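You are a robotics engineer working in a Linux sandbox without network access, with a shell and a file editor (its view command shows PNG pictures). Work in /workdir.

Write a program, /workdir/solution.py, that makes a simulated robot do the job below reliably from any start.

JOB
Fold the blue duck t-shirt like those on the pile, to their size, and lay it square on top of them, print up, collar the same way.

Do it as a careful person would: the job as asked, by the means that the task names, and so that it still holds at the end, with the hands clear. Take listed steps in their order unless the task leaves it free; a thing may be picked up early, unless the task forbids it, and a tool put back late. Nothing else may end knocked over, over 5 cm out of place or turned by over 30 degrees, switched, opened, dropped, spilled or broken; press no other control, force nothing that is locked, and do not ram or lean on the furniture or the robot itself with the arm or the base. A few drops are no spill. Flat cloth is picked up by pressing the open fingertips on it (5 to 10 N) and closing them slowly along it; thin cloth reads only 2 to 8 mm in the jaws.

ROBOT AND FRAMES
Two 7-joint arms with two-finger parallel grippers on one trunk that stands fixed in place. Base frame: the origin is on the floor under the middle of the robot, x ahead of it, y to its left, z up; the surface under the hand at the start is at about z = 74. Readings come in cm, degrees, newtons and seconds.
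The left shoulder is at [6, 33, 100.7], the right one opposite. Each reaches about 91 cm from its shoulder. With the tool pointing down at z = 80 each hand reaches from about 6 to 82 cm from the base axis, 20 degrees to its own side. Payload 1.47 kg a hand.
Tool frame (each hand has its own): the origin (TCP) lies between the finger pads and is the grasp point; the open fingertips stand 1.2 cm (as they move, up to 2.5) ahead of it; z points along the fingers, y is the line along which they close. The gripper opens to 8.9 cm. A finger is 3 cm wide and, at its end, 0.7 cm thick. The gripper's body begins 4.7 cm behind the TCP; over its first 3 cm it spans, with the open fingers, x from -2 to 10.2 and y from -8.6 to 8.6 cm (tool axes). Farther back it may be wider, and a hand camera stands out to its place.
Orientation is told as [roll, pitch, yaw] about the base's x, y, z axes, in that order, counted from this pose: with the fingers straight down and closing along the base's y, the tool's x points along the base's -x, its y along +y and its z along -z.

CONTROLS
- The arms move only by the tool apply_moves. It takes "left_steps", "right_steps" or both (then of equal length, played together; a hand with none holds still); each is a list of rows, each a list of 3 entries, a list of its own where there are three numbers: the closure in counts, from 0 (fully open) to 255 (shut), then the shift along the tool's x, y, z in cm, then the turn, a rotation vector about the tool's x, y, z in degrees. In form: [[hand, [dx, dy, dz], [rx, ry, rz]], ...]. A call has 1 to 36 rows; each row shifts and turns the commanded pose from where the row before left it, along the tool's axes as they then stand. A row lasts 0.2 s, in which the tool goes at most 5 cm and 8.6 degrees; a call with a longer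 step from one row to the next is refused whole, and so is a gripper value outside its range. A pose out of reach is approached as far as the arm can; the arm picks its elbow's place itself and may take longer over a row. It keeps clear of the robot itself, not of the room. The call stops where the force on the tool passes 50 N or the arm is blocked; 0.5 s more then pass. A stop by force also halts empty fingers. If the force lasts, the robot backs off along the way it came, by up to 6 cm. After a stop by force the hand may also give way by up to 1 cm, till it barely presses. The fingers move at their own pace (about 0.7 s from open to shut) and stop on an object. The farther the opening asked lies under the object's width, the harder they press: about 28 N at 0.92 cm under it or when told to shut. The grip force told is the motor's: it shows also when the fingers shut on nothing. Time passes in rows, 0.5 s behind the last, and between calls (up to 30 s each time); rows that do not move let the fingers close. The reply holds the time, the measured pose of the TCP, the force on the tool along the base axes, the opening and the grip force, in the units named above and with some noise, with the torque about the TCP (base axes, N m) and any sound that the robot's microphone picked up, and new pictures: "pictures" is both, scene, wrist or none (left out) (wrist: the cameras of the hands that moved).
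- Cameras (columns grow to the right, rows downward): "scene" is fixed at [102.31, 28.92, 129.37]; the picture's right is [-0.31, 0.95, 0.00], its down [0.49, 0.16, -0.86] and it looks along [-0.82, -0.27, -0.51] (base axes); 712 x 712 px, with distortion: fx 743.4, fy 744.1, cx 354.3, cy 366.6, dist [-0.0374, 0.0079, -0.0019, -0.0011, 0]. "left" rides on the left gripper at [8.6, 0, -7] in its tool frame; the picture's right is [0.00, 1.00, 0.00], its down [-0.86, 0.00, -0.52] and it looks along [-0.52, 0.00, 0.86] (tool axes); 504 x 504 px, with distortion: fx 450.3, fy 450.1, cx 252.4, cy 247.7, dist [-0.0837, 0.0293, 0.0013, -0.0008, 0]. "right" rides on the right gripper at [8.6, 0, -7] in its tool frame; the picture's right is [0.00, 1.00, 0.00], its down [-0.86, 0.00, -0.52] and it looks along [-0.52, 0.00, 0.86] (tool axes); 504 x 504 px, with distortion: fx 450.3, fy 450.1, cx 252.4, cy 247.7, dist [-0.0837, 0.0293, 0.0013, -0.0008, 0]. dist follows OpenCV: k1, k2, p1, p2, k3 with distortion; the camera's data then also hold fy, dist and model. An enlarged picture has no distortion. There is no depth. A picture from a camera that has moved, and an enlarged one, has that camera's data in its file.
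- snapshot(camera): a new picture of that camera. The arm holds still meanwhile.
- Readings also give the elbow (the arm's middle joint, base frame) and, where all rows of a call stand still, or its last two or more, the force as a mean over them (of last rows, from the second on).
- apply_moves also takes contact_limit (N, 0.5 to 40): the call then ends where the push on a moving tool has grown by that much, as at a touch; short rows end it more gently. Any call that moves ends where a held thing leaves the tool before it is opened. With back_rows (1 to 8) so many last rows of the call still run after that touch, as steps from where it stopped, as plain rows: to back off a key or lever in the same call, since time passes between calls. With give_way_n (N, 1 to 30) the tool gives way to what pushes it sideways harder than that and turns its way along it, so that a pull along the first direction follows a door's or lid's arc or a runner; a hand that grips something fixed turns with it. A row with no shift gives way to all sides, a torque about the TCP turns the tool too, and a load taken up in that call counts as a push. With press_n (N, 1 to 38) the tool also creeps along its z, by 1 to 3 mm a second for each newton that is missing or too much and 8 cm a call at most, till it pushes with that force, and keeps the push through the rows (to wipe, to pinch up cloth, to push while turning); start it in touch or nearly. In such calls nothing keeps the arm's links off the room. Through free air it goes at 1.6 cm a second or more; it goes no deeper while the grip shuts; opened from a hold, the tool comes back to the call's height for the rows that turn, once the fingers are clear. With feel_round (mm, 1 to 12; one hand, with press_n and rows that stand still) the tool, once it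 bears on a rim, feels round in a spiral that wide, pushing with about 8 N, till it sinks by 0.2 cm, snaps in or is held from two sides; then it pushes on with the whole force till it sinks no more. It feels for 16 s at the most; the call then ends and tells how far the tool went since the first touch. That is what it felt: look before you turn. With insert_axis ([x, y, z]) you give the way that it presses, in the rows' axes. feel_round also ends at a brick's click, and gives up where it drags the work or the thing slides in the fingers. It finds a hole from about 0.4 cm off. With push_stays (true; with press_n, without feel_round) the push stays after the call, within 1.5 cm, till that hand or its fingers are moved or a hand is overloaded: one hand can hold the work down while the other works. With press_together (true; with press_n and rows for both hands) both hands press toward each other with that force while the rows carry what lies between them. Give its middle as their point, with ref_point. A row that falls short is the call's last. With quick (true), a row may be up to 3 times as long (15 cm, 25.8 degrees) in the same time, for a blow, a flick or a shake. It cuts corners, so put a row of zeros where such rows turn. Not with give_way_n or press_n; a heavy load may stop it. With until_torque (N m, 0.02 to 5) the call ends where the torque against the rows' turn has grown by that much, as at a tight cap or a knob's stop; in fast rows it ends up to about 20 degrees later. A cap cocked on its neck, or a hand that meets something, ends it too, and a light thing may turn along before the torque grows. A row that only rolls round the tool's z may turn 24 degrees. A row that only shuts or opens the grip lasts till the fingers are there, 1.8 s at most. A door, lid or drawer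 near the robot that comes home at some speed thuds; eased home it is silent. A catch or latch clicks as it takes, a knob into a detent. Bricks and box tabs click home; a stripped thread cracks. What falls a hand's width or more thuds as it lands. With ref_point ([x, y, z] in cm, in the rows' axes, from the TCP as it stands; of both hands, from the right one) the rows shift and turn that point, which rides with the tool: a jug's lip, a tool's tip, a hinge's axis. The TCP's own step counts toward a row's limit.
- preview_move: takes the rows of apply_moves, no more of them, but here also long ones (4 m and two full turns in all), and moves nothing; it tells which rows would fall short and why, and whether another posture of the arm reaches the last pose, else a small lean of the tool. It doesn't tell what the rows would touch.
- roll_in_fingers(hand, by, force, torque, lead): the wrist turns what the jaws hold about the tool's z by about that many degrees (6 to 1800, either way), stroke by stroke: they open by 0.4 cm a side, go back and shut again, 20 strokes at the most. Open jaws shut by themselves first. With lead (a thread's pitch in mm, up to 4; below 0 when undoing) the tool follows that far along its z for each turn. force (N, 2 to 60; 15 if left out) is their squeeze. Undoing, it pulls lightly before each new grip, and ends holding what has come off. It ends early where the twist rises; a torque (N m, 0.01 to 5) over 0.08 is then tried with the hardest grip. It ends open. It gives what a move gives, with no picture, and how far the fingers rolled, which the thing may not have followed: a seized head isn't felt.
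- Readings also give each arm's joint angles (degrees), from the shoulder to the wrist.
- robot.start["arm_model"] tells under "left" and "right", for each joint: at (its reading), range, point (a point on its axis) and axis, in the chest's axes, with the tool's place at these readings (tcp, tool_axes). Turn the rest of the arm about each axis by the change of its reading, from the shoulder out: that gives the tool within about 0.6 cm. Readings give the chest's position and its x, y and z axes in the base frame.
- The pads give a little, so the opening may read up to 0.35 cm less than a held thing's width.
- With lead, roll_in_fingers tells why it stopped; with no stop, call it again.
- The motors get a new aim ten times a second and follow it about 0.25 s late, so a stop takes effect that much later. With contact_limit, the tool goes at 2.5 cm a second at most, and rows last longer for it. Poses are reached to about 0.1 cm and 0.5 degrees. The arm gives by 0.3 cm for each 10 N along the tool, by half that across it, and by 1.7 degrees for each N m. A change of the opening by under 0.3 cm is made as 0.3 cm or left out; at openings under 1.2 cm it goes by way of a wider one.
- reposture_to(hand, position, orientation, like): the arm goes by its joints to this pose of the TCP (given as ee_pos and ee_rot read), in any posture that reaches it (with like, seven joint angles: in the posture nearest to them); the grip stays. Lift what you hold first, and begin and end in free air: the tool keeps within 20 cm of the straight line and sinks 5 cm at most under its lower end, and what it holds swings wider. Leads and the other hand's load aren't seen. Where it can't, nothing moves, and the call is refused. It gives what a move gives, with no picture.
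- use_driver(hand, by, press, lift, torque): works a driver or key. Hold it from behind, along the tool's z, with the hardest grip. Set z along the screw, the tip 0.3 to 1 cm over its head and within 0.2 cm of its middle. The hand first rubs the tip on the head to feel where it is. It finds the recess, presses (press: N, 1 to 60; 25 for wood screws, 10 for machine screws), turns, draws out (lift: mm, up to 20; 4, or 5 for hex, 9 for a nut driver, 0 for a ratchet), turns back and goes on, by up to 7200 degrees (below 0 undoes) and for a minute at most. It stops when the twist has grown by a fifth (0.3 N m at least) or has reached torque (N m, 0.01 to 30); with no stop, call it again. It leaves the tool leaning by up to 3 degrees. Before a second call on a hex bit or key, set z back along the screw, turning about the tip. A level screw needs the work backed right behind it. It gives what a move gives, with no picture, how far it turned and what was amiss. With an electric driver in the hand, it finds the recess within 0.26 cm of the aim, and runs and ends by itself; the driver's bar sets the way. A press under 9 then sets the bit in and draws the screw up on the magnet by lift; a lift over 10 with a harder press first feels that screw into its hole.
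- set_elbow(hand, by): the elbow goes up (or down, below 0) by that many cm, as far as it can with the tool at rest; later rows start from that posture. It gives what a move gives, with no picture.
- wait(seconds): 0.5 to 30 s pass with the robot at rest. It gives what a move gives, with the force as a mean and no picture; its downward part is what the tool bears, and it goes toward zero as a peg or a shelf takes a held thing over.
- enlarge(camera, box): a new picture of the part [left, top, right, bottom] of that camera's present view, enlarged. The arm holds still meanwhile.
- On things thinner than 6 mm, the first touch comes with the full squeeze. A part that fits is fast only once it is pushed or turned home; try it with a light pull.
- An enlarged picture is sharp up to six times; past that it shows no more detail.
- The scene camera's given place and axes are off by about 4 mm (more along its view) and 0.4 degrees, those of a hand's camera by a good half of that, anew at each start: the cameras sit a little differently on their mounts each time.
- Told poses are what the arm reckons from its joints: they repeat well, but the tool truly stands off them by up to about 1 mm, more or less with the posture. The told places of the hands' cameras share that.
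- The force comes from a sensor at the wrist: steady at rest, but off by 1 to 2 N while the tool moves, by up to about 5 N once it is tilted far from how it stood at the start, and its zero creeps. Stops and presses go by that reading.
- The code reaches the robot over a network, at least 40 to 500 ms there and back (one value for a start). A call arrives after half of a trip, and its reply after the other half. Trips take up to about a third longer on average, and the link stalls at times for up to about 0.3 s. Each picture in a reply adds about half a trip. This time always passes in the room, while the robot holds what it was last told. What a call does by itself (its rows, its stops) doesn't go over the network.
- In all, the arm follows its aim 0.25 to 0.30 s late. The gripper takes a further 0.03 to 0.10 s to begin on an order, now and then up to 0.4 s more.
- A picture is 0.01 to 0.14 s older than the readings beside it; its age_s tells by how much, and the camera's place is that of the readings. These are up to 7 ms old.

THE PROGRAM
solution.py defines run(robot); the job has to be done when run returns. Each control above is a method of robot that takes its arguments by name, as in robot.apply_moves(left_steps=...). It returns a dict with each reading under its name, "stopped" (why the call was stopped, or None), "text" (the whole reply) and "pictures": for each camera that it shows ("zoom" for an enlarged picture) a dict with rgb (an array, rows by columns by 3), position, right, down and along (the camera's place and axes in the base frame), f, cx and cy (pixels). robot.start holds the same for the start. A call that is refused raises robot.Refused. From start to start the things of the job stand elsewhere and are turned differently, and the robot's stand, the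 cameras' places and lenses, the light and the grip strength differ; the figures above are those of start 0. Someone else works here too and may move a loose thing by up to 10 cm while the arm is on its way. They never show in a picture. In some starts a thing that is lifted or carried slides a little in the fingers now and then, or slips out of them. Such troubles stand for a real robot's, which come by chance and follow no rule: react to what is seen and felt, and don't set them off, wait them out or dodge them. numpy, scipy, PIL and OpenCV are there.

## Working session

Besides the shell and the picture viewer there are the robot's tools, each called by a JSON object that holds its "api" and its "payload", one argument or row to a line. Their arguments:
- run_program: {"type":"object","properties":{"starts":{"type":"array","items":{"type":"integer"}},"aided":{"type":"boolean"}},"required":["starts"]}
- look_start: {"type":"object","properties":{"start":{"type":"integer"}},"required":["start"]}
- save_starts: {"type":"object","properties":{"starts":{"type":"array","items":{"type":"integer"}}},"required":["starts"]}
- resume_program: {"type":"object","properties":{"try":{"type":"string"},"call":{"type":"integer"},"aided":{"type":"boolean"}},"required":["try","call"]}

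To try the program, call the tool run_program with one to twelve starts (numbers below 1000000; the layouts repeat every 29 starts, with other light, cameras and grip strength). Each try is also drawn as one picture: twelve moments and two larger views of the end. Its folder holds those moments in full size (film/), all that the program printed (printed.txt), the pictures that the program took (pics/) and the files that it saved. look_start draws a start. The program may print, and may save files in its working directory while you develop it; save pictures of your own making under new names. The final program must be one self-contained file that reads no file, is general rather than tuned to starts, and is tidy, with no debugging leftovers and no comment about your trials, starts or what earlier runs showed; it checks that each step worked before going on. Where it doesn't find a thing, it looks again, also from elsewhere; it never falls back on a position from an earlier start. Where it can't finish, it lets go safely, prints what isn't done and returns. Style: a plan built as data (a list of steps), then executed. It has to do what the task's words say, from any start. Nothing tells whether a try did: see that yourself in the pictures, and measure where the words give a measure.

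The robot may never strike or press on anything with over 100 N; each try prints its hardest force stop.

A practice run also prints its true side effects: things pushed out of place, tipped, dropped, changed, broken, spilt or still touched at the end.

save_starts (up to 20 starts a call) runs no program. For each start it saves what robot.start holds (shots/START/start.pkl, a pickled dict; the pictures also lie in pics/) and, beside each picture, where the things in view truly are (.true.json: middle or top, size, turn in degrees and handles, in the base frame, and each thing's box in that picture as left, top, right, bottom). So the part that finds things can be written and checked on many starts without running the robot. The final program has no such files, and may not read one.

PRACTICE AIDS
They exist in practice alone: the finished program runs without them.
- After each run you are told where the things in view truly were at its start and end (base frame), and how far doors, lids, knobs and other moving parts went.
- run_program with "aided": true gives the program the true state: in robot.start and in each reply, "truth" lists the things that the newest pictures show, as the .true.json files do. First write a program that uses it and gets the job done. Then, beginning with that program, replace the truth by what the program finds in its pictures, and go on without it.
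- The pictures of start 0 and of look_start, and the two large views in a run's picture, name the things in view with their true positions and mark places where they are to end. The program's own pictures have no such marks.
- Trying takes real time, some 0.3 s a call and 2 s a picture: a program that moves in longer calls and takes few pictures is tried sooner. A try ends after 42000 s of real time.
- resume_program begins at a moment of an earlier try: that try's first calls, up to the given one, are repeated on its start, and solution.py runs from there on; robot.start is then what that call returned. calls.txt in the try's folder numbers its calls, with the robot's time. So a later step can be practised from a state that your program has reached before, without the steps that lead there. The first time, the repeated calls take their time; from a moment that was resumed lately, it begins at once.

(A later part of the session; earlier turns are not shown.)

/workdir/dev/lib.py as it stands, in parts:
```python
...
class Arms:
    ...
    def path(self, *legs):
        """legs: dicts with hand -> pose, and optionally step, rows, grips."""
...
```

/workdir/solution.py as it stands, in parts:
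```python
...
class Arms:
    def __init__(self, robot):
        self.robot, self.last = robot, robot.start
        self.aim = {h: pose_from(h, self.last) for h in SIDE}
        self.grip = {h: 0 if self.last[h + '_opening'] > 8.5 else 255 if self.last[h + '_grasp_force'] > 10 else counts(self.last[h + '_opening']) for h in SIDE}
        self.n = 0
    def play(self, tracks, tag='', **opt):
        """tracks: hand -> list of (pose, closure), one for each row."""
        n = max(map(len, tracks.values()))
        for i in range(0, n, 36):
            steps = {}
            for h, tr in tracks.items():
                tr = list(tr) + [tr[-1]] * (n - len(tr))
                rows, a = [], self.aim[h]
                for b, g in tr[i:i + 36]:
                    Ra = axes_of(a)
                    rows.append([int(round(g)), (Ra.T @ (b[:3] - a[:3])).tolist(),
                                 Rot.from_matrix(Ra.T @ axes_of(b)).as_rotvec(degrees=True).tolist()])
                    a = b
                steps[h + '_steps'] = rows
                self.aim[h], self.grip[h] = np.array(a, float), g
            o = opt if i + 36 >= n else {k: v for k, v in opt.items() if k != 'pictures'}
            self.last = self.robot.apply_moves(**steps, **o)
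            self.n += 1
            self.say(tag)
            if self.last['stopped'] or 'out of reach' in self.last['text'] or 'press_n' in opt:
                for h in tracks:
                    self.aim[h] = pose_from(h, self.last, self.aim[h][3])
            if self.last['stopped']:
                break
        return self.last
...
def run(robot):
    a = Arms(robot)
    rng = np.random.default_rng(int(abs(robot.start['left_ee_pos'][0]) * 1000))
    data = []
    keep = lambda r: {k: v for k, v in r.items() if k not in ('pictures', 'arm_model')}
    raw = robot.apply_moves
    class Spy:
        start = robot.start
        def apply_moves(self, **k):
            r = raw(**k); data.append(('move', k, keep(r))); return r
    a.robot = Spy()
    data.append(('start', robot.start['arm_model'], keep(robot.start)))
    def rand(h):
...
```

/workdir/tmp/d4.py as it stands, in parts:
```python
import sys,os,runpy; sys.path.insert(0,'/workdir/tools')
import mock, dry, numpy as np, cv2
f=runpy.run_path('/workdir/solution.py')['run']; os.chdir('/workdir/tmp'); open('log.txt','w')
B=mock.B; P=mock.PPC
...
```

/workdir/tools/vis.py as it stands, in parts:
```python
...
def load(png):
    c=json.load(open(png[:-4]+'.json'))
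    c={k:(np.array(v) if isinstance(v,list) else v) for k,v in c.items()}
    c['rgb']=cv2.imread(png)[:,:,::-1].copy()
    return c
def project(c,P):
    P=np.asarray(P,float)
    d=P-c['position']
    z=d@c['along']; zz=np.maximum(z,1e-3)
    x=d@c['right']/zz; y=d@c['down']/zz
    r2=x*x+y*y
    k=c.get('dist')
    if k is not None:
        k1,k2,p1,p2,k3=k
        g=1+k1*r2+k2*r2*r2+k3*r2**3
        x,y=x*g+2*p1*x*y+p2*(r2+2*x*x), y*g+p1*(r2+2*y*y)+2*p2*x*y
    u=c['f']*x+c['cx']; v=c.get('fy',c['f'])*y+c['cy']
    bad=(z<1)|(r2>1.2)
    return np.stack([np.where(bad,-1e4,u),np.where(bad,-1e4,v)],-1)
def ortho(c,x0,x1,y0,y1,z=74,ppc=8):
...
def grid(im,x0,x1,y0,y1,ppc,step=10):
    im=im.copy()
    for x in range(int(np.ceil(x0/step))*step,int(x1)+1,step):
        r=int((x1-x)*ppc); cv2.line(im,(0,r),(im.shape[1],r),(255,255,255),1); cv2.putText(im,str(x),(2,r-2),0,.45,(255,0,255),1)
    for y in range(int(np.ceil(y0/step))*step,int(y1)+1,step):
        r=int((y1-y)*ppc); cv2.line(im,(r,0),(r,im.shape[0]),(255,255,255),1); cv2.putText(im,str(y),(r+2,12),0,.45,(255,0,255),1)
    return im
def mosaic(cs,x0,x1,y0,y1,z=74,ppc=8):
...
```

{"api": "run_program", "payload": {
  "starts": [0,1,3,5,7,20]
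}}

```text
start 0: the program ran to its end; ended at 82 s after 47 calls; force stops 0; side effects: none; picture: runs/010_start0/film.png
truly, at the start (base frame, cm): blue duck t-shirt middle [55.1, 8.5, 77.5], its own corners (two of the hem, then the upper outer ends) [[58.9, 6.3, 74.6], [53.0, 6.4, 74.5], [47.1, 3.9, 74.5], [59.2, 12.9, 74.5]], the middle of its top edge [49.2, 9.0, 76.6], 20% lying open; washing tray middle [55.2, 7.4, 77.2], turned -80.0 degrees
truly, at the end (base frame, cm): blue duck t-shirt middle [55.1, 8.5, 77.5], its own corners (two of the hem, then the upper outer ends) [[58.9, 6.3, 74.6], [53.0, 6.4, 74.5], [47.1, 3.9, 74.5], [59.2, 12.9, 74.5]], the middle of its top edge [49.2, 9.0, 76.6], 20% lying open; washing tray middle [55.2, 7.4, 77.2], turned -80.0 degrees

start 1: the program ran to its end; ended at 97 s after 47 calls; force stops 0; side effects: none; picture: runs/010_start1/film.png
truly, at the start (base frame, cm): blue duck t-shirt middle [56.1, -3.5, 77.5], its own corners (two of the hem, then the upper outer ends) [[60.1, -5.2, 74.6], [54.3, -5.8, 74.5], [48.8, -9.0, 74.5], [59.7, 1.4, 74.5]], the middle of its top edge [50.2, -3.7, 76.6], 20% lying open; washing tray middle [56.3, -4.6, 77.2], turned -73.0 degrees
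truly, at the end (base frame, cm): blue duck t-shirt middle [56.1, -3.5, 77.5], its own corners (two of the hem, then the upper outer ends) [[60.1, -5.2, 74.6], [54.3, -5.8, 74.5], [48.8, -9.0, 74.5], [59.7, 1.4, 74.5]], the middle of its top edge [50.2, -3.7, 76.6], 20% lying open; washing tray middle [56.3, -4.6, 77.2], turned -73.0 degrees

start 3: the program ran to its end; ended at 89 s after 47 calls; force stops 0; side effects: none; picture: runs/010_start3/film.png
truly, at the start (base frame, cm): blue duck t-shirt middle [50.7, -21.6, 77.5], its own corners (two of the hem, then the upper outer ends) [[54.9, -22.8, 74.6], [49.1, -24.1, 74.5], [44.0, -27.9, 74.5], [53.7, -16.3, 74.5]], the middle of its top edge [44.9, -22.4, 76.6], 20% lying open; washing tray middle [51.0, -22.6, 77.2], turned -67.0 degrees
truly, at the end (base frame, cm): blue duck t-shirt middle [50.7, -21.6, 77.5], its own corners (two of the hem, then the upper outer ends) [[54.9, -22.8, 74.6], [49.1, -24.1, 74.5], [44.0, -27.9, 74.5], [53.7, -16.3, 74.5]], the middle of its top edge [44.9, -22.4, 76.6], 20% lying open; washing tray middle [51.0, -22.6, 77.2], turned -67.0 degrees

start 5: the program ran to its end; ended at 91 s after 47 calls; force stops 0; side effects: none; picture: runs/010_start5/film.png
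truly, at the start (base frame, cm): blue duck t-shirt middle [57.2, -12.1, 77.5], its own corners (two of the hem, then the upper outer ends) [[60.7, -14.6, 74.6], [54.8, -13.9, 74.5], [48.8, -15.9, 74.5], [61.7, -8.1, 74.5]], the middle of its top edge [51.4, -11.0, 76.6], 20% lying open; washing tray middle [57.1, -13.2, 77.2], turned -86.0 degrees
truly, at the end (base frame, cm): blue duck t-shirt middle [57.2, -12.1, 77.5], its own corners (two of the hem, then the upper outer ends) [[60.7, -14.6, 74.6], [54.8, -13.9, 74.5], [48.8, -15.9, 74.5], [61.7, -8.1, 74.5]], the middle of its top edge [51.4, -11.0, 76.6], 20% lying open; washing tray middle [57.1, -13.2, 77.2], turned -86.0 degrees

start 7: the program ran to its end; ended at 100 s after 47 calls; force stops 0; side effects: none; picture: runs/010_start7/film.png
truly, at the start (base frame, cm): blue duck t-shirt middle [47.8, 7.8, 77.5], its own corners (two of the hem, then the upper outer ends) [[51.4, 5.4, 74.6], [45.5, 5.9, 74.5], [39.5, 3.9, 74.5], [52.2, 12.0, 74.5]], the middle of its top edge [42.0, 8.8, 76.6], 20% lying open; washing tray middle [47.8, 6.8, 77.2], turned -85.0 degrees
truly, at the end (base frame, cm): blue duck t-shirt middle [47.8, 7.8, 77.5], its own corners (two of the hem, then the upper outer ends) [[51.4, 5.4, 74.6], [45.5, 5.9, 74.5], [39.5, 3.9, 74.5], [52.2, 12.0, 74.5]], the middle of its top edge [42.0, 8.8, 76.6], 20% lying open; washing tray middle [47.8, 6.8, 77.2], turned -85.0 degrees

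start 20: the program ran to its end; ended at 100 s after 47 calls; force stops 0; side effects: none; picture: runs/010_start20/film.png
truly, at the start (base frame, cm): blue duck t-shirt middle [44.3, 17.8, 77.5], its own corners (two of the hem, then the upper outer ends) [[48.1, 15.6, 74.6], [42.2, 15.7, 74.5], [36.3, 13.3, 74.5], [48.5, 22.2, 74.5]], the middle of its top edge [38.5, 18.4, 76.6], 20% lying open; washing tray middle [44.4, 16.7, 77.2], turned -81.0 degrees
truly, at the end (base frame, cm): blue duck t-shirt middle [44.3, 17.8, 77.5], its own corners (two of the hem, then the upper outer ends) [[48.1, 15.6, 74.6], [42.2, 15.7, 74.5], [36.3, 13.3, 74.5], [48.5, 22.2, 74.5]], the middle of its top edge [38.5, 18.4, 76.6], 20% lying open; washing tray middle [44.4, 16.7, 77.2], turned -81.0 degrees
```

```bash
cd /workdir && grep -A1 grip runs/010_start1/log.txt | cut -c1-150 | head -14; python3 - <<'EOF'
import pickle, numpy as np
d=pickle.load(open('runs/010_start1/kin.pkl','rb'))
t=0
for k,a,r in d:
    if k=='refused': print(k,a,r); continue
    if k=='move':
        n=len(a.get('left_steps') or a.get('right_steps'))
        print(k,n,round(r['time']-t,1),r['left_joint angles'],r['right_joint angles'],'OOR' if 'out of' in r['text'] else '')
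    elif k=='preview': print(k,a,r)
    else: print(k,a if k!='start' else '',round(r['time']-t,1),r['left_joint angles'],r['right_joint angles'],[l for l in r['text'].split('\n') if not l.startswith(('left_','right_','time','chest'))])
    t=r.get('time',t)
EOF
```

```text
#3 grip 0.01 t=9.3 real=41  L [45.0 25.0 108.0] F[-0.3 0.3 -0.5] o=0.0 R [45.0 -25.0 107.9] F[0.1 -0.4 0.2] o=8.88
#4  t=10.7 real=48  L [45.0 25.0 108.0] F[-0.4 0.4 -0.1] o=4.0 R [45.0 -25.0 107.9] F[0.1 -0.4 0.0] o=8.88
#5 grip 0.04 t=13.2 real=58  L [45.0 25.0 108.1] F[0.1 0.3 0.2] o=0.0 R [45.0 -25.0 107.9] F[0.0 -0.1 0.1] o=8.88
#6  t=14.6 real=63  L [45.0 25.0 108.1] F[0.1 0.3 0.0] o=4.0 R [45.0 -25.0 107.9] F[0.1 -0.2 0.1] o=8.88
#7 grip 0.1 t=16.2 real=70  L [44.9 25.0 108.5] F[0.1 0.2 0.0] o=0.0 R [45.0 -25.0 107.9] F[0.3 -0.5 -0.1] o=8.88
#8  t=17.7 real=77  L [44.9 25.0 108.5] F[0.1 0.1 0.1] o=4.0 R [45.0 -25.0 107.9] F[0.0 -0.3 -0.1] o=8.88
#9 grip 0.25 t=19.3 real=84  L [44.9 25.0 109.5] F[0.0 0.2 0.0] o=0.0 R [45.0 -25.0 107.9] F[-0.1 -0.4 0.2] o=8.88
#10  t=21.2 real=94  L [60.8 30.9 105.1] F[-0.1 0.3 0.0] o=0.0 R [57.0 -25.4 109.0] F[-0.1 -0.3 0.0] o=8.88
start  0.0 [40.2, -12.1, -13.1, 116.0, -3.0, 75.6, -152.2] [81.1, -28.7, -49.4, 124.5, -22.1, 76.2, -139.0] []
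move 23 5.4 [15.6, -16.0, -3.5, 115.1, -0.9, 80.6, 1.0] [45.5, -18.2, -28.4, 114.6, -8.6, 81.4, 8.1] 
move 1 1.4 [15.7, -15.9, -3.5, 115.1, -0.9, 80.6, 0.9] [45.5, -18.4, -28.4, 114.8, -8.7, 81.3, 8.0] 
move 4 2.5 [15.7, -15.9, -3.5, 114.9, -0.9, 80.7, 0.9] [45.5, -18.4, -28.4, 114.8, -8.7, 81.3, 8.0] 
move 1 1.4 [15.7, -15.9, -3.5, 114.9, -0.9, 80.7, 0.9] [45.5, -18.4, -28.4, 114.8, -8.7, 81.3, 8.0] 
move 4 2.5 [15.7, -15.9, -3.5, 114.7, -0.9, 81.0, 0.9] [45.5, -18.4, -28.4, 114.8, -8.7, 81.3, 8.0] 
move 1 1.4 [15.7, -15.9, -3.5, 114.7, -0.9, 81.0, 0.9] [45.5, -18.4, -28.4, 114.8, -8.7, 81.3, 8.0] 
move 4 1.6 [15.6, -15.9, -3.5, 114.0, -0.9, 81.6, 0.9] [45.5, -18.4, -28.4, 114.8, -8.7, 81.3, 8.0] 
move 1 1.5 [15.6, -15.8, -3.4, 113.9, -0.9, 81.7, 0.9] [45.5, -18.4, -28.4, 114.8, -8.7, 81.3, 8.0] 
move 4 1.6 [15.6, -15.7, -3.4, 112.3, -0.8, 83.2, 0.9] [45.5, -18.4, -28.4, 114.8, -8.7, 81.3, 8.0] 
move 4 1.9 [11.6, 4.0, -10.0, 101.9, 1.5, 62.3, -27.8] [47.1, -6.6, -39.7, 107.3, 4.3, 62.7, -30.8] 
move 4 2.4 [2.0, 29.7, -7.9, 78.4, 9.9, 49.1, -55.8] [41.9, 12.7, -45.7, 94.7, 36.6, 52.7, -78.8] 
move 4 2.5 [1.9, 29.7, -7.9, 78.4, 9.9, 49.1, -55.8] [41.7, 12.9, -45.7, 94.6, 36.9, 52.7, -79.0] 
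move 1 1.8 [3.7, 23.2, -9.4, 87.6, 9.9, 46.4, -48.7] [43.2, 11.7, -46.8, 94.4, 33.2, 54.5, -72.0] 
move 1 1.3 [5.6, 16.9, -10.8, 95.7, 9.1, 44.5, -41.0] [45.0, 10.4, -47.9, 94.4, 28.8, 56.0, -64.6] 
move 14 4.4 [-9.7, -72.5, 2.2, 150.6, 6.3, 75.6, 65.6] [56.3, 2.4, -48.3, 80.7, -8.5, 93.9, 19.1] 
move 9 2.8 [7.7, -24.6, 3.9, 129.9, -3.1, 56.8, 21.8] [46.6, 13.0, -55.7, 86.3, -2.9, 63.5, -1.2] 
move 9 2.6 [12.0, 21.6, 5.8, 80.7, -7.1, 68.4, -37.1] [22.4, 31.3, -45.5, 79.1, 12.1, 36.6, -20.9] 
move 1 1.9 [10.4, 15.8, 4.5, 86.5, -5.6, 68.5, -33.2] [29.9, 22.5, -50.2, 88.2, 7.7, 38.2, -23.5] 
move 1 1.8 [8.8, 10.4, 3.0, 91.1, -4.1, 69.3, -29.5] [37.0, 12.4, -53.7, 95.3, -1.3, 41.1, -22.6] 
move 9 2.7 [-9.1, -12.4, -13.8, 92.5, -1.3, 94.0, -0.3] [36.7, -50.8, -20.0, 106.3, -23.4, 108.9, -29.8] 
move 4 2.4 [-9.1, -12.3, -13.8, 92.4, -1.4, 94.1, -0.4] [36.7, -50.5, -20.2, 106.1, -23.2, 109.1, -29.9] 
move 5 1.9 [-11.2, -6.9, -11.5, 84.9, 4.2, 92.7, 37.1] [31.5, -40.5, -22.0, 106.2, -21.3, 103.9, -11.7] 
move 5 1.9 [-11.9, -1.6, -10.2, 77.6, 9.0, 90.6, 75.2] [26.3, -29.0, -22.0, 103.6, -18.6, 100.0, 6.7] 
move 1 1.0 [-10.6, -1.3, -9.0, 80.0, 8.9, 86.7, 72.7] [28.3, -29.3, -22.2, 105.1, -18.0, 97.7, 1.7] 
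move 1 1.1 [-9.3, -0.9, -7.6, 82.5, 8.3, 82.6, 70.5] [32.0, -30.1, -23.2, 106.7, -18.5, 95.4, -2.4] 
move 10 3.7 [0.7, 21.4, 2.2, 80.5, 1.7, 52.5, 45.6] [52.8, -26.9, -28.9, 118.9, -22.7, 64.9, -54.5] 
move 7 2.2 [1.0, 7.3, 2.5, 99.5, 1.0, 53.4, 43.0] [35.8, -30.1, -28.3, 132.7, -28.3, 54.0, -14.3] 
move 8 3.5 [1.8, -6.7, 3.3, 116.5, 0.4, 57.3, 40.2] [14.0, -23.2, -28.4, 143.2, -34.5, 33.0, 31.7] 
move 4 1.6 [1.8, -6.7, 3.2, 116.5, 0.4, 57.3, 40.2] [14.0, -23.2, -28.4, 143.2, -34.5, 33.0, 31.7] 
move 1 1.9 [2.8, -9.8, 4.2, 117.1, -0.7, 62.3, 37.0] [17.8, -18.2, -27.4, 139.7, -30.4, 32.3, 30.6] 
move 1 1.2 [4.1, -13.1, 5.2, 117.9, -1.8, 66.9, 33.7] [21.5, -12.9, -26.4, 135.3, -26.0, 31.9, 28.5] 
move 6 2.2 [14.1, -24.1, 11.6, 113.8, -1.9, 98.1, 14.4] [29.9, 23.0, -18.7, 96.7, 4.0, 34.6, 7.9] 
move 6 2.0 [4.3, -7.7, 10.8, 108.9, -5.3, 68.0, 46.6] [26.6, 18.2, -25.5, 88.6, 4.5, 50.9, 24.1] 
move 6 2.8 [2.2, 16.1, 6.7, 94.2, -5.8, 40.7, 81.6] [19.7, 21.7, -31.2, 69.9, 7.1, 69.0, 40.0] 
move 1 1.9 [-1.0, 14.5, 8.5, 95.9, -1.6, 42.5, 70.9] [21.9, 18.6, -31.1, 74.5, 5.3, 63.9, 40.2] 
move 1 1.2 [-3.9, 13.5, 9.8, 96.3, 2.3, 45.6, 60.4] [23.9, 15.7, -30.9, 78.8, 3.6, 58.9, 40.4] 
move 12 3.2 [-29.5, 15.6, 10.9, 92.1, 23.2, 88.6, -46.5] [36.8, 3.6, -31.3, 100.9, -50.1, 10.6, 74.6] 
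move 4 1.7 [-29.5, 15.7, 10.9, 92.1, 23.2, 88.6, -46.3] [36.7, 3.5, -31.2, 100.9, -49.7, 10.6, 74.3] 
repost left 1.9 [6.9, 4.0, 2.5, 106.9, -0.2, 69.1, -0.3] [36.7, 3.5, -31.2, 101.0, -49.8, 10.6, 74.3] []
elbow left 2.4 [84.0, 26.8, -87.8, 105.5, 27.7, 75.1, -21.0] [36.7, 3.5, -31.2, 100.9, -49.7, 10.6, 74.3] []
elbow left 1.4 [75.2, 10.8, -70.6, 106.6, 10.7, 70.1, -8.7] [36.7, 3.5, -31.2, 100.9, -49.7, 10.6, 74.3] ['left hand out of reach, approached as far as the arm can: row 1']
repost right 2.6 [75.2, 10.8, -70.7, 106.6, 10.8, 70.1, -8.8] [13.8, 3.9, -4.6, 106.9, 0.1, 69.2, -0.9] []
elbow right 2.4 [75.2, 10.8, -70.7, 106.6, 10.8, 70.1, -8.8] [84.0, 27.1, -88.1, 105.4, 28.0, 75.3, -21.5] []
elbow right 1.5 [75.2, 10.9, -70.6, 106.6, 10.8, 70.1, -8.8] [75.5, 10.9, -71.1, 106.5, 10.9, 70.2, -8.9] ['right hand out of reach, approached as far as the arm can: row 1']
preview [[0, [0, 0, 5], [0, 0, 0]]] {'stopped': None, 'text': 'every row is in reach', 'every row is in reach': ''}
preview [[0, [40, 0, 5], [0, 0, 0]], [0, [0, 60, 5], [0, 0, 0]]] {'stopped': None, 'text': 'left hand would fall short: row 1, 2 (row 1: the arm is stretched; short by 21.0 cm and 0.0 degrees; no clear posture reaches the last pose from here)', 'left hand would fall short': 'row 1, 2 (row 1: the arm is stretched; short by 21.0 cm and 0.0 degrees; no clear posture reaches the last pose from here)'}
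wait 0 1.9 [75.2, 10.9, -70.6, 106.6, 10.8, 70.1, -8.8] [75.6, 11.0, -71.2, 106.6, 10.9, 70.2, -9.0] []
```

```bash
cd /workdir && cat > tools/kin.py <<'EOF'
import numpy as np, pickle
from scipy.spatial.transform import Rotation as Rot
def rot(w,a):
    K=np.array([[0,-w[2],w[1]],[w[2],0,-w[0]],[-w[1],w[0],0]]); return np.eye(3)+np.sin(a)*K+(1-np.cos(a))*K@K
class Chain:
    def __init__(s,m):
        s.at=np.radians(m['at']); s.rng=np.radians(m['range']); s.P=np.array(m['point'])+[0,0,100.7]; s.W=np.array(m['axis']); s.W/=np.linalg.norm(s.W,axis=1)[:,None]
        s.tcp=np.array(m['tcp'])+[0,0,100.7]; s.R0=Rot.from_matrix(np.array(m['tool_axes']).T).as_matrix()
    def fk(s,q):
        R=np.eye(3); t=np.zeros(3); P=[];W=[]
        for i in range(7):
            P.append(R@s.P[i]+t); W.append(R@s.W[i])
            r=rot(s.W[i],q[i]-s.at[i]); t=R@(s.P[i]-r@s.P[i])+t; R=R@r
        p=R@s.tcp+t; P=np.array(P); W=np.array(W)
        return p,R@s.R0,np.vstack([np.cross(W,p-P).T/100,W.T]),P
    def ik(s,q,p,R,w=np.ones(7),lam=1e-3,it=30,bias=None):
        q=q.copy()
        for k in range(it):
            a,A,J,_=s.fk(q)
            e=np.r_[(p-a)/100,Rot.from_matrix(R@A.T).as_rotvec()]
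            if np.abs(e).max()<2e-4 and k: break
            Jw=J*w; G=w[:,None]*Jw.T@np.linalg.inv(Jw@Jw.T+lam**2*np.eye(6))
            d=G@e
            if bias is not None: d+=(np.eye(7)-G@J)@bias(q,k)
            q=np.clip(q+d*min(1,0.3/max(np.abs(d).max(),1e-9)),s.rng[:,0],s.rng[:,1])
        return q,np.linalg.norm(e[:3])*100,np.degrees(np.linalg.norm(e[3:]))
EOF
cat > tmp/fit.py <<'EOF'
import sys; sys.path.insert(0,'tools')
from kin import *
import glob
S=[]
for f in sorted(glob.glob('runs/010_*/kin.pkl')):
    d=pickle.load(open(f,'rb')); ch={h:Chain(d[0][1][h]) for h in('left','right')}
    prev=d[0][2]
    for k,a,r in d[1:]:
        if k=='move' and 'out of' not in r['text']:
            for h in ch:
                if h+'_steps' in a:
                    S.append((ch[h],h,np.radians(prev[h+'_joint angles']),a[h+'_steps'],np.radians(r[h+'_joint angles'])))
        elif k=='move': print([l for l in r['text'].split('\n') if 'out of' in l], prev['left_joint angles'],prev['right_joint angles'])
        if isinstance(r,dict) and 'time' in r: prev=r
def sim(c,q,rows,**k):
    p,R,_,_=c.fk(q)
    for g,d,r in rows:
        p=p+R@d; R=R@Rot.from_rotvec(r,degrees=True).as_matrix(); q,_,_=c.ik(q,p,R,**k)
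    return q
if __name__=='__main__':
  out=[]
  for c,h,q0,rows,q1 in S:
    if np.abs(q1-q0).max()<0.03: continue
    q=sim(c,q0,rows); n=np.linalg.svd(c.fk(q1)[2])[2][-1]; n*=np.sign(n[0])
    out.append((len(rows),np.degrees((q1-q)@n),*np.degrees(q0[:3]),*np.degrees(q1[:3]),np.degrees(np.abs(q1-q).max())))
  out=np.array(out); print(len(out),np.abs(out[:,1]).mean(),np.percentile(np.abs(out[:,1]),[50,90,99]))
  np.set_printoptions(suppress=True,precision=1,linewidth=150); print(out[np.argsort(-np.abs(out[:,1]))[:25]])
EOF
python3 tmp/fit.py
```

```text
313 0.9935348107897085 [0.48268107 2.63181577 5.58199323]
[[  10.     6.4   34.4   -1.7  -42.3   35.2  -19.9  -53.9    3.4]
 [   9.     6.3  -16.5  -39.3   16.2  -24.9   19.7   20.     4. ]
 [   5.     5.8    7.2   -4.8  -25.3   11.5  -13.8  -27.5    4.3]
 [   5.     5.6  -52.2  -32.    39.7  -33.1   32.6   57.     3.9]
 [   9.    -5.5   37.    12.4  -53.7   36.7  -50.8  -20.     4. ]
 [   4.     5.3  -17.3   24.2   34.2  -30.8   -9.    35.     3.8]
 [   5.    -5.1   44.1  -25.6  -28.5   33.4    8.7  -49.6    3.8]
 [  12.    -4.9  -30.6    0.3   27.   -37.9   31.7   37.9    2.8]
 [   8.    -4.8   46.9   19.6  -57.9   63.9  -11.7  -62.8    3.1]
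 [  14.    -4.7  -22.6   -3.3   32.2  -40.7  -34.5   39.     3.2]
 [   5.     4.6  -35.    -7.7   32.8  -17.3   24.2   34.2    3.5]
 [  14.    -4.4   45.    10.4  -47.9   56.3    2.4  -48.3    3.2]
 [   6.     4.2   13.1   -5.7  -20.7    4.5   16.7  -32.3    3. ]
 [   6.     4.1  -37.9   31.7   37.9  -45.8  -13.5   38.9    3.2]
 [  18.     4.1   11.1  -40.7   12.3   -9.7   18.5   18.     2.9]
 [   5.    -4.   -19.3    4.5   11.5  -23.2   28.8   10.1    3.1]
 [   7.    -3.9  -21.    13.4    6.4  -15.8  -27.7   12.2    2.8]
 [   9.     3.6   56.3    2.4  -48.3   46.6   13.   -55.7    2.7]
 [   9.    -3.4   -9.7   18.5   18.   -19.4   10.4   29.6    2.5]
 [   5.    -3.4   97.1  -36.8  -67.2  139.5  -38.3 -107.8    2. ]
 [  13.    -3.4   32.1  -45.5  -28.1   43.1   -0.8  -37.2    2.4]
 [   8.    -3.3  -33.8   -7.9   14.5  -23.4  -27.4   25.     2.6]
 [   4.    -3.1   45.5  -18.4  -28.4   47.1   -6.6  -39.7    2.3]
 [  23.    -3.1   53.1  -30.8  -39.7   25.2  -15.8  -11.8    2.4]
 [   8.     3.1  122.7  -28.9 -131.8   61.8  -33.5  -57.5    1.8]]
```

```bash
cd /workdir && cat > tools/mock.py <<'EOF'
"""Kinematic dry run with the arm's IK: row limits, reach, joint ends, clearances; renders a flat texture of the table."""
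import sys, pickle, glob, json, numpy as np, cv2
sys.path.insert(0,'/workdir/tools')
import vis
from kin import Chain
from scipy.spatial.transform import Rotation as Rot
D=np.diag([-1.,1,-1]); SH={'left':np.array([6,33,100.7]),'right':np.array([6,-33,100.7])}
B=(0,120,-130,70); PPC=8
class Refused(Exception): pass
def balls(c,q):
    p,R,J,P=c.fk(q); z=R[:,2]
    seg=lambda a,b,r,n,name:[(*(a+(b-a)*t),r,name) for t in np.linspace(0,1,n)]
    w5=J[3:,4]*np.sign(J[3:,4]@(P[4]-P[3])); knee=P[4]-w5*22
    o=seg(P[0],P[2],5.5,5,0)+seg(P[3],knee,5.5,3,1)+seg(knee,P[4],4.8,5,2)+seg(P[4],p-z*24.7,5,2,3)+seg(p-z*24.7,p-z*8,4.5,5,4)
    o+=seg(p-z*6-R[:,1]*4.5,p-z*6+R[:,1]*4.5,2.5,3,5)+seg(p+R@[8.6,0,-8],p+R@[5,0,-10],2.6,2,6)+seg(p-z*2,p+z*1.2,1.5,2,7)
    return np.array(o)
NAMES='upper elbow fore wrist body knuckle camera finger'.split()
class Mock:
    Refused=Refused
    def __init__(s,start=0,tex=None,q=None,truth=None,render=True):
        s.start=pickle.load(open(f'/workdir/shots/{start}/start.pkl','rb')); s.render=render
        s.truth=truth or json.load(open(f'/workdir/shots/{start}/pics/000_scene.true.json'))['things']
        s.start['truth']=s.truth
        s.c={h:Chain(s.start['arm_model'][h]) for h in SH}
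        s.q={h:np.radians(q[h] if q else s.start[h+'_joint angles']) for h in SH}
        s.p={};s.R={}
        for h in SH: s.p[h],s.R[h]=s.c[h].fk(s.q[h])[:2]
        s.g={h:0 for h in SH}; s.t=0; s.warn=[]; s.obst=[]
        s.tex=tex if tex is not None else np.full(((B[1]-B[0])*PPC,(B[3]-B[2])*PPC,3),(200,160,100),np.uint8)
        pics=s.start['pictures']; s.start.update(s.reply()); s.start['pictures']=pics
    def pic(s,h,box=None):
        c=dict(s.start['pictures'][h])
        if h!='scene':
            R=s.R[h]; c.update(position=s.p[h]+R@[8.6,0,-7],right=R@[0,1,0],down=R@[-.8557,0,-.5175],along=R@[-.5175,0,.8557])
        n=c['rgb'].shape[0]
        if box is not None:
            k=n/(box[2]-box[0]); c.update(f=c['f']*k,cx=(c['cx']-box[0])*k,cy=(c['cy']-box[1])*k); c.pop('dist'); c.pop('fy')
        if not s.render: return c
        v,u=np.mgrid[:n,:n]
        K=np.array([[c['f'],0,c['cx']],[0,c.get('fy',c['f']),c['cy']],[0,0,1.]])
        xy=cv2.undistortPoints(np.stack([u,v],-1).reshape(-1,1,2).astype(float),K,np.asarray(c.get('dist',np.zeros(5)),float)).reshape(n,n,2)
        d=xy[...,:1]*c['right']+xy[...,1:]*c['down']+c['along']
        P=c['position']+d*((74.3-c['position'][2])/np.minimum(d[...,2:],-1e-3))
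        c['rgb']=cv2.remap(s.tex,((B[3]-P[...,1])*PPC-.5).astype('f'),((B[1]-P[...,0])*PPC-.5).astype('f'),1)
        return c
    def reply(s,pics=(),text=''):
        r=dict(s.start); r.update(time=round(s.t,1),text=text,stopped=None,pictures={h:s.pic(h) for h in pics})
        for h in SH:
            r[h+'_ee_pos']=s.p[h].round(2).tolist(); r[h+'_ee_rot']=Rot.from_matrix(s.R[h]@D).as_euler('xyz',degrees=True).tolist()
            r[h+'_opening']=round(max(0.4,8.9*(1-s.g[h]/255)),2); r[h+'_grasp_force']=25. if s.g[h]>245 else 0.
            r[h+'_joint angles']=np.degrees(s.q[h]).round(1).tolist()
        return r
    def check(s,warn,i):
        b={h:balls(s.c[h],s.q[h]) for h in SH}
        def put(k,v,txt):
            if k not in warn or v<warn[k][0]: warn[k]=(v,txt)
        d=np.linalg.norm(b['left'][:,None,:3]-b['right'][None,:,:3],axis=-1)-b['left'][:,None,3]-b['right'][None,:,3]
        k=np.unravel_index(d.argmin(),d.shape)
        if d.min()<4: put('close',d.min(),f"WARN arms close {d.min():.1f} row {i} {NAMES[int(b['left'][k[0],4])]}/{NAMES[int(b['right'][k[1],4])]}")
        for h in SH:
            m=b[h][b[h][:,4]<7]; lo=m[:,2]-m[:,3]
            if lo.min()<75.5: put(h+'low',lo.min(),f'WARN {h} {NAMES[int(m[lo.argmin(),4])]} low {lo.min():.1f} row {i}')
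            m=b[h][b[h][:,4]>=3]; e=np.hypot(np.hypot(m[:,0]-6,m[:,1]-SH[h][1]),np.maximum(m[:,2]-101,0))-m[:,3]-6
            if e.min()<4: put(h+'base',e.min(),f'WARN {h} near its base {e.min():.1f} row {i}')
            q=np.degrees(s.q[h]); rg=np.degrees(s.c[h].rng); e=np.minimum(q-rg[:,0],rg[:,1]-q)
            if e.min()<8: put(h+'joint',e.min(),f'WARN {h} joint {e.argmin()+1} at {q[e.argmin()]:.0f} row {i}')
            if q[3]<22: put(h+'str',q[3],f'WARN {h} stretched j4={q[3]:.0f} row {i}')
        return put
    def apply_moves(s,left_steps=None,right_steps=None,pictures=None,quick=False,**k):
        st={h:v for h,v in (('left',left_steps),('right',right_steps)) if v}
        json.dumps([st,k]); assert len({len(v) for v in st.values()})==1
        warn={}
        for i in range(len(next(iter(st.values())))):
            assert i<36
            bad={}; dq=0
            for h,rows in st.items():
                g,d,r=rows[i]; m=3 if quick else 1
                assert 0<=g<=255 and np.linalg.norm(d)<=5*m and (np.linalg.norm(r)<=8.6*m or (abs(r[2])<=24 and np.hypot(r[0],r[1])<1e-6 and np.linalg.norm(d)<1e-6)),(h,i,rows[i])
                q0=s.q[h]; dp=s.R[h]@d; dr=Rot.from_rotvec(np.array(r)/2,degrees=True).as_matrix()
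                for _ in range(2):
                    s.p[h]=s.p[h]+dp/2; s.R[h]=s.R[h]@dr
                    s.q[h],e,a=s.c[h].ik(s.q[h],s.p[h],s.R[h],lam=0.01)
                s.g[h]=g; dq=max(dq,np.degrees(np.abs(s.q[h]-q0).max()))
                if e>0.3 or a>1: bad[h]=e
            put=s.check(warn,i)
            for h,e in bad.items(): put(h+'far',-e,f'WARN {h} SHORT {e:.1f} row {i} at {s.p[h].round()}')
            if dq>(45 if quick else 30): put('fast',-dq,f'WARN fast joint {dq:.0f} row {i}')
            s.t+=.2
        s.t+=.9
        w=[t for v,t in warn.values()]; s.warn+=w
        return s.reply({'both':['scene',*st],'wrist':list(st),'scene':['scene']}.get(pictures,[]),'\n'.join(['time']+w))
    def reposture_to(s,hand,position,orientation,like=None):
        json.dumps([position,orientation,like])
        s.p[hand]=np.array(position,float); s.R[hand]=Rot.from_euler('xyz',orientation,degrees=True).as_matrix()@D
        s.q[hand],e,a=s.c[hand].ik(np.radians(like) if like else s.q[hand],s.p[hand],s.R[hand],it=100,lam=0.01); s.t+=2.5
        return s.reply(text='time'+('\nWARN reposture short' if e>.3 else ''))
    def wait(s,seconds): s.t+=seconds; return s.reply()
    def snapshot(s,camera): return dict(pictures={camera:s.pic(camera)},text='',stopped=None,truth=s.truth)
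    def enlarge(s,camera,box): return dict(pictures={'zoom':s.pic(camera,box)},text='',stopped=None,truth=s.truth)
    def preview_move(s,**k): return dict(text='every row is in reach',stopped=None)
def tex_from(*pngs): return vis.mosaic([vis.load(p) for p in pngs],*B,74.3,PPC)
def dry(m,show=True):
    import runpy,os
    f=runpy.run_path('/workdir/solution.py')['run']; os.chdir('/workdir/tmp'); open('log.txt','w')
    try: f(m)
    finally:
        if show: print(''.join(l[:210].rstrip()+'\n' for l in open('log.txt') if not l.startswith(('     truth','     tray'))))
        os.chdir('/workdir')
EOF
python3 - <<'EOF'
import sys; sys.path.insert(0,'/workdir/tools')
import vis, cv2, numpy as np, glob
# pile measurements from the survey pictures
ims=[]
for f in sorted(glob.glob('runs/007_start1/pics/*_right.png'))[:4]:
    c=vis.load(f); print(f,c['position'])
    im,ok,uv=vis.ortho(c,35,75,-105,-65,77.5,12)
    ims.append(vis.grid(im,35,75,-105,-65,12,5))
cv2.imwrite('tmp/a.png',np.hstack(ims[1:3])[:,:,::-1])
EOF
ls runs/007_start1/pics | grep png | tr '\n' ' '
```

```text
runs/007_start1/pics/000_right.png [ 33.64 -18.93 109.16]
runs/007_start1/pics/001_right.png [ 51.16 -38.93 145.69]
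runs/007_start1/pics/003_right.png [ 49.9  -72.36 141.  ]
runs/007_start1/pics/004_right.png [ 67.99 -13.88  96.37]
000_left.png 000_right.png 000_scene.png 001_left.png 001_right.png 003_right.png 004_right.png 009_right.png 013_left.png 013_right.png 013_scene.png 
```

View /workdir/tmp/a.png

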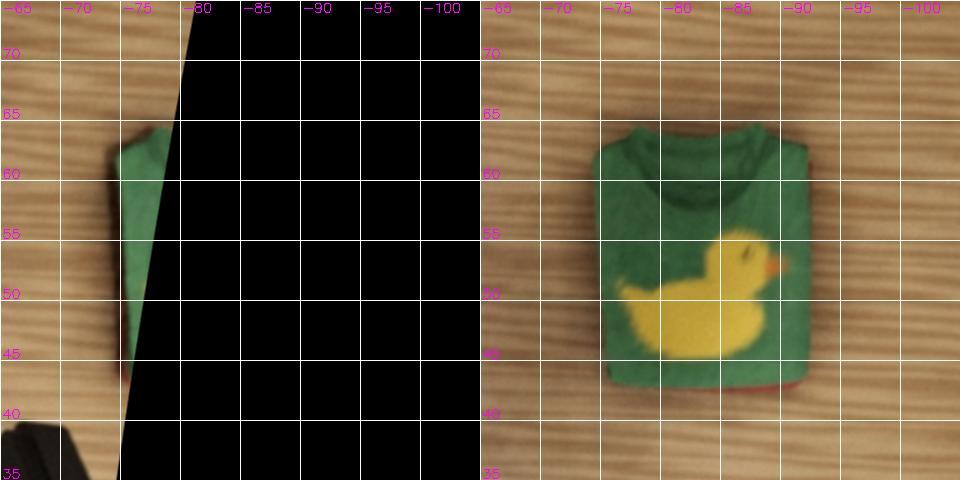

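```bash
cd /workdir && cat > solution.py <<'EOF'
import time
def run(robot):
    t = time.time()
    for _ in range(3):
        robot.wait(seconds=1)
    print(round(t) % 10000, round(time.time()) % 10000)
EOF
```

```text
(no output)
```

{"api": "resume_program", "payload": {
  "try": "010_start0",
  "call": 1
}}

```text
start 0: the program ran to its end; ended at 10 s after 3 calls; force stops 0; side effects: none; picture: runs/011_start0/film.png
truly, at the start (base frame, cm): blue duck t-shirt middle [55.1, 8.5, 77.5], its own corners (two of the hem, then the upper outer ends) [[58.9, 6.3, 74.6], [53.0, 6.4, 74.5], [47.1, 3.9, 74.5], [59.2, 12.9, 74.5]], the middle of its top edge [49.2, 9.0, 76.6], 20% lying open; washing tray middle [55.2, 7.4, 77.2], turned -80.0 degrees
truly, at the end (base frame, cm): blue duck t-shirt middle [55.1, 8.5, 77.5], its own corners (two of the hem, then the upper outer ends) [[58.9, 6.3, 74.6], [53.0, 6.4, 74.5], [47.1, 3.9, 74.5], [59.2, 12.9, 74.5]], the middle of its top edge [49.2, 9.0, 76.6], 20% lying open; washing tray middle [55.2, 7.4, 77.2], turned -80.0 degrees
8812 8829
```

{"api": "resume_program", "payload": {
  "try": "010_start3",
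  "call": 1
}}

```text
start 3: the program ran to its end; ended at 11 s after 3 calls; force stops 0; side effects: none; picture: runs/012_start3/film.png
truly, at the start (base frame, cm): blue duck t-shirt middle [50.7, -21.6, 77.5], its own corners (two of the hem, then the upper outer ends) [[54.9, -22.8, 74.6], [49.1, -24.1, 74.5], [44.0, -27.9, 74.5], [53.7, -16.3, 74.5]], the middle of its top edge [44.9, -22.4, 76.6], 20% lying open; washing tray middle [51.0, -22.6, 77.2], turned -67.0 degrees
truly, at the end (base frame, cm): blue duck t-shirt middle [50.7, -21.6, 77.5], its own corners (two of the hem, then the upper outer ends) [[54.9, -22.8, 74.6], [49.1, -24.1, 74.5], [44.0, -27.9, 74.5], [53.7, -16.3, 74.5]], the middle of its top edge [44.9, -22.4, 76.6], 20% lying open; washing tray middle [51.0, -22.6, 77.2], turned -67.0 degrees
8927 8950
```

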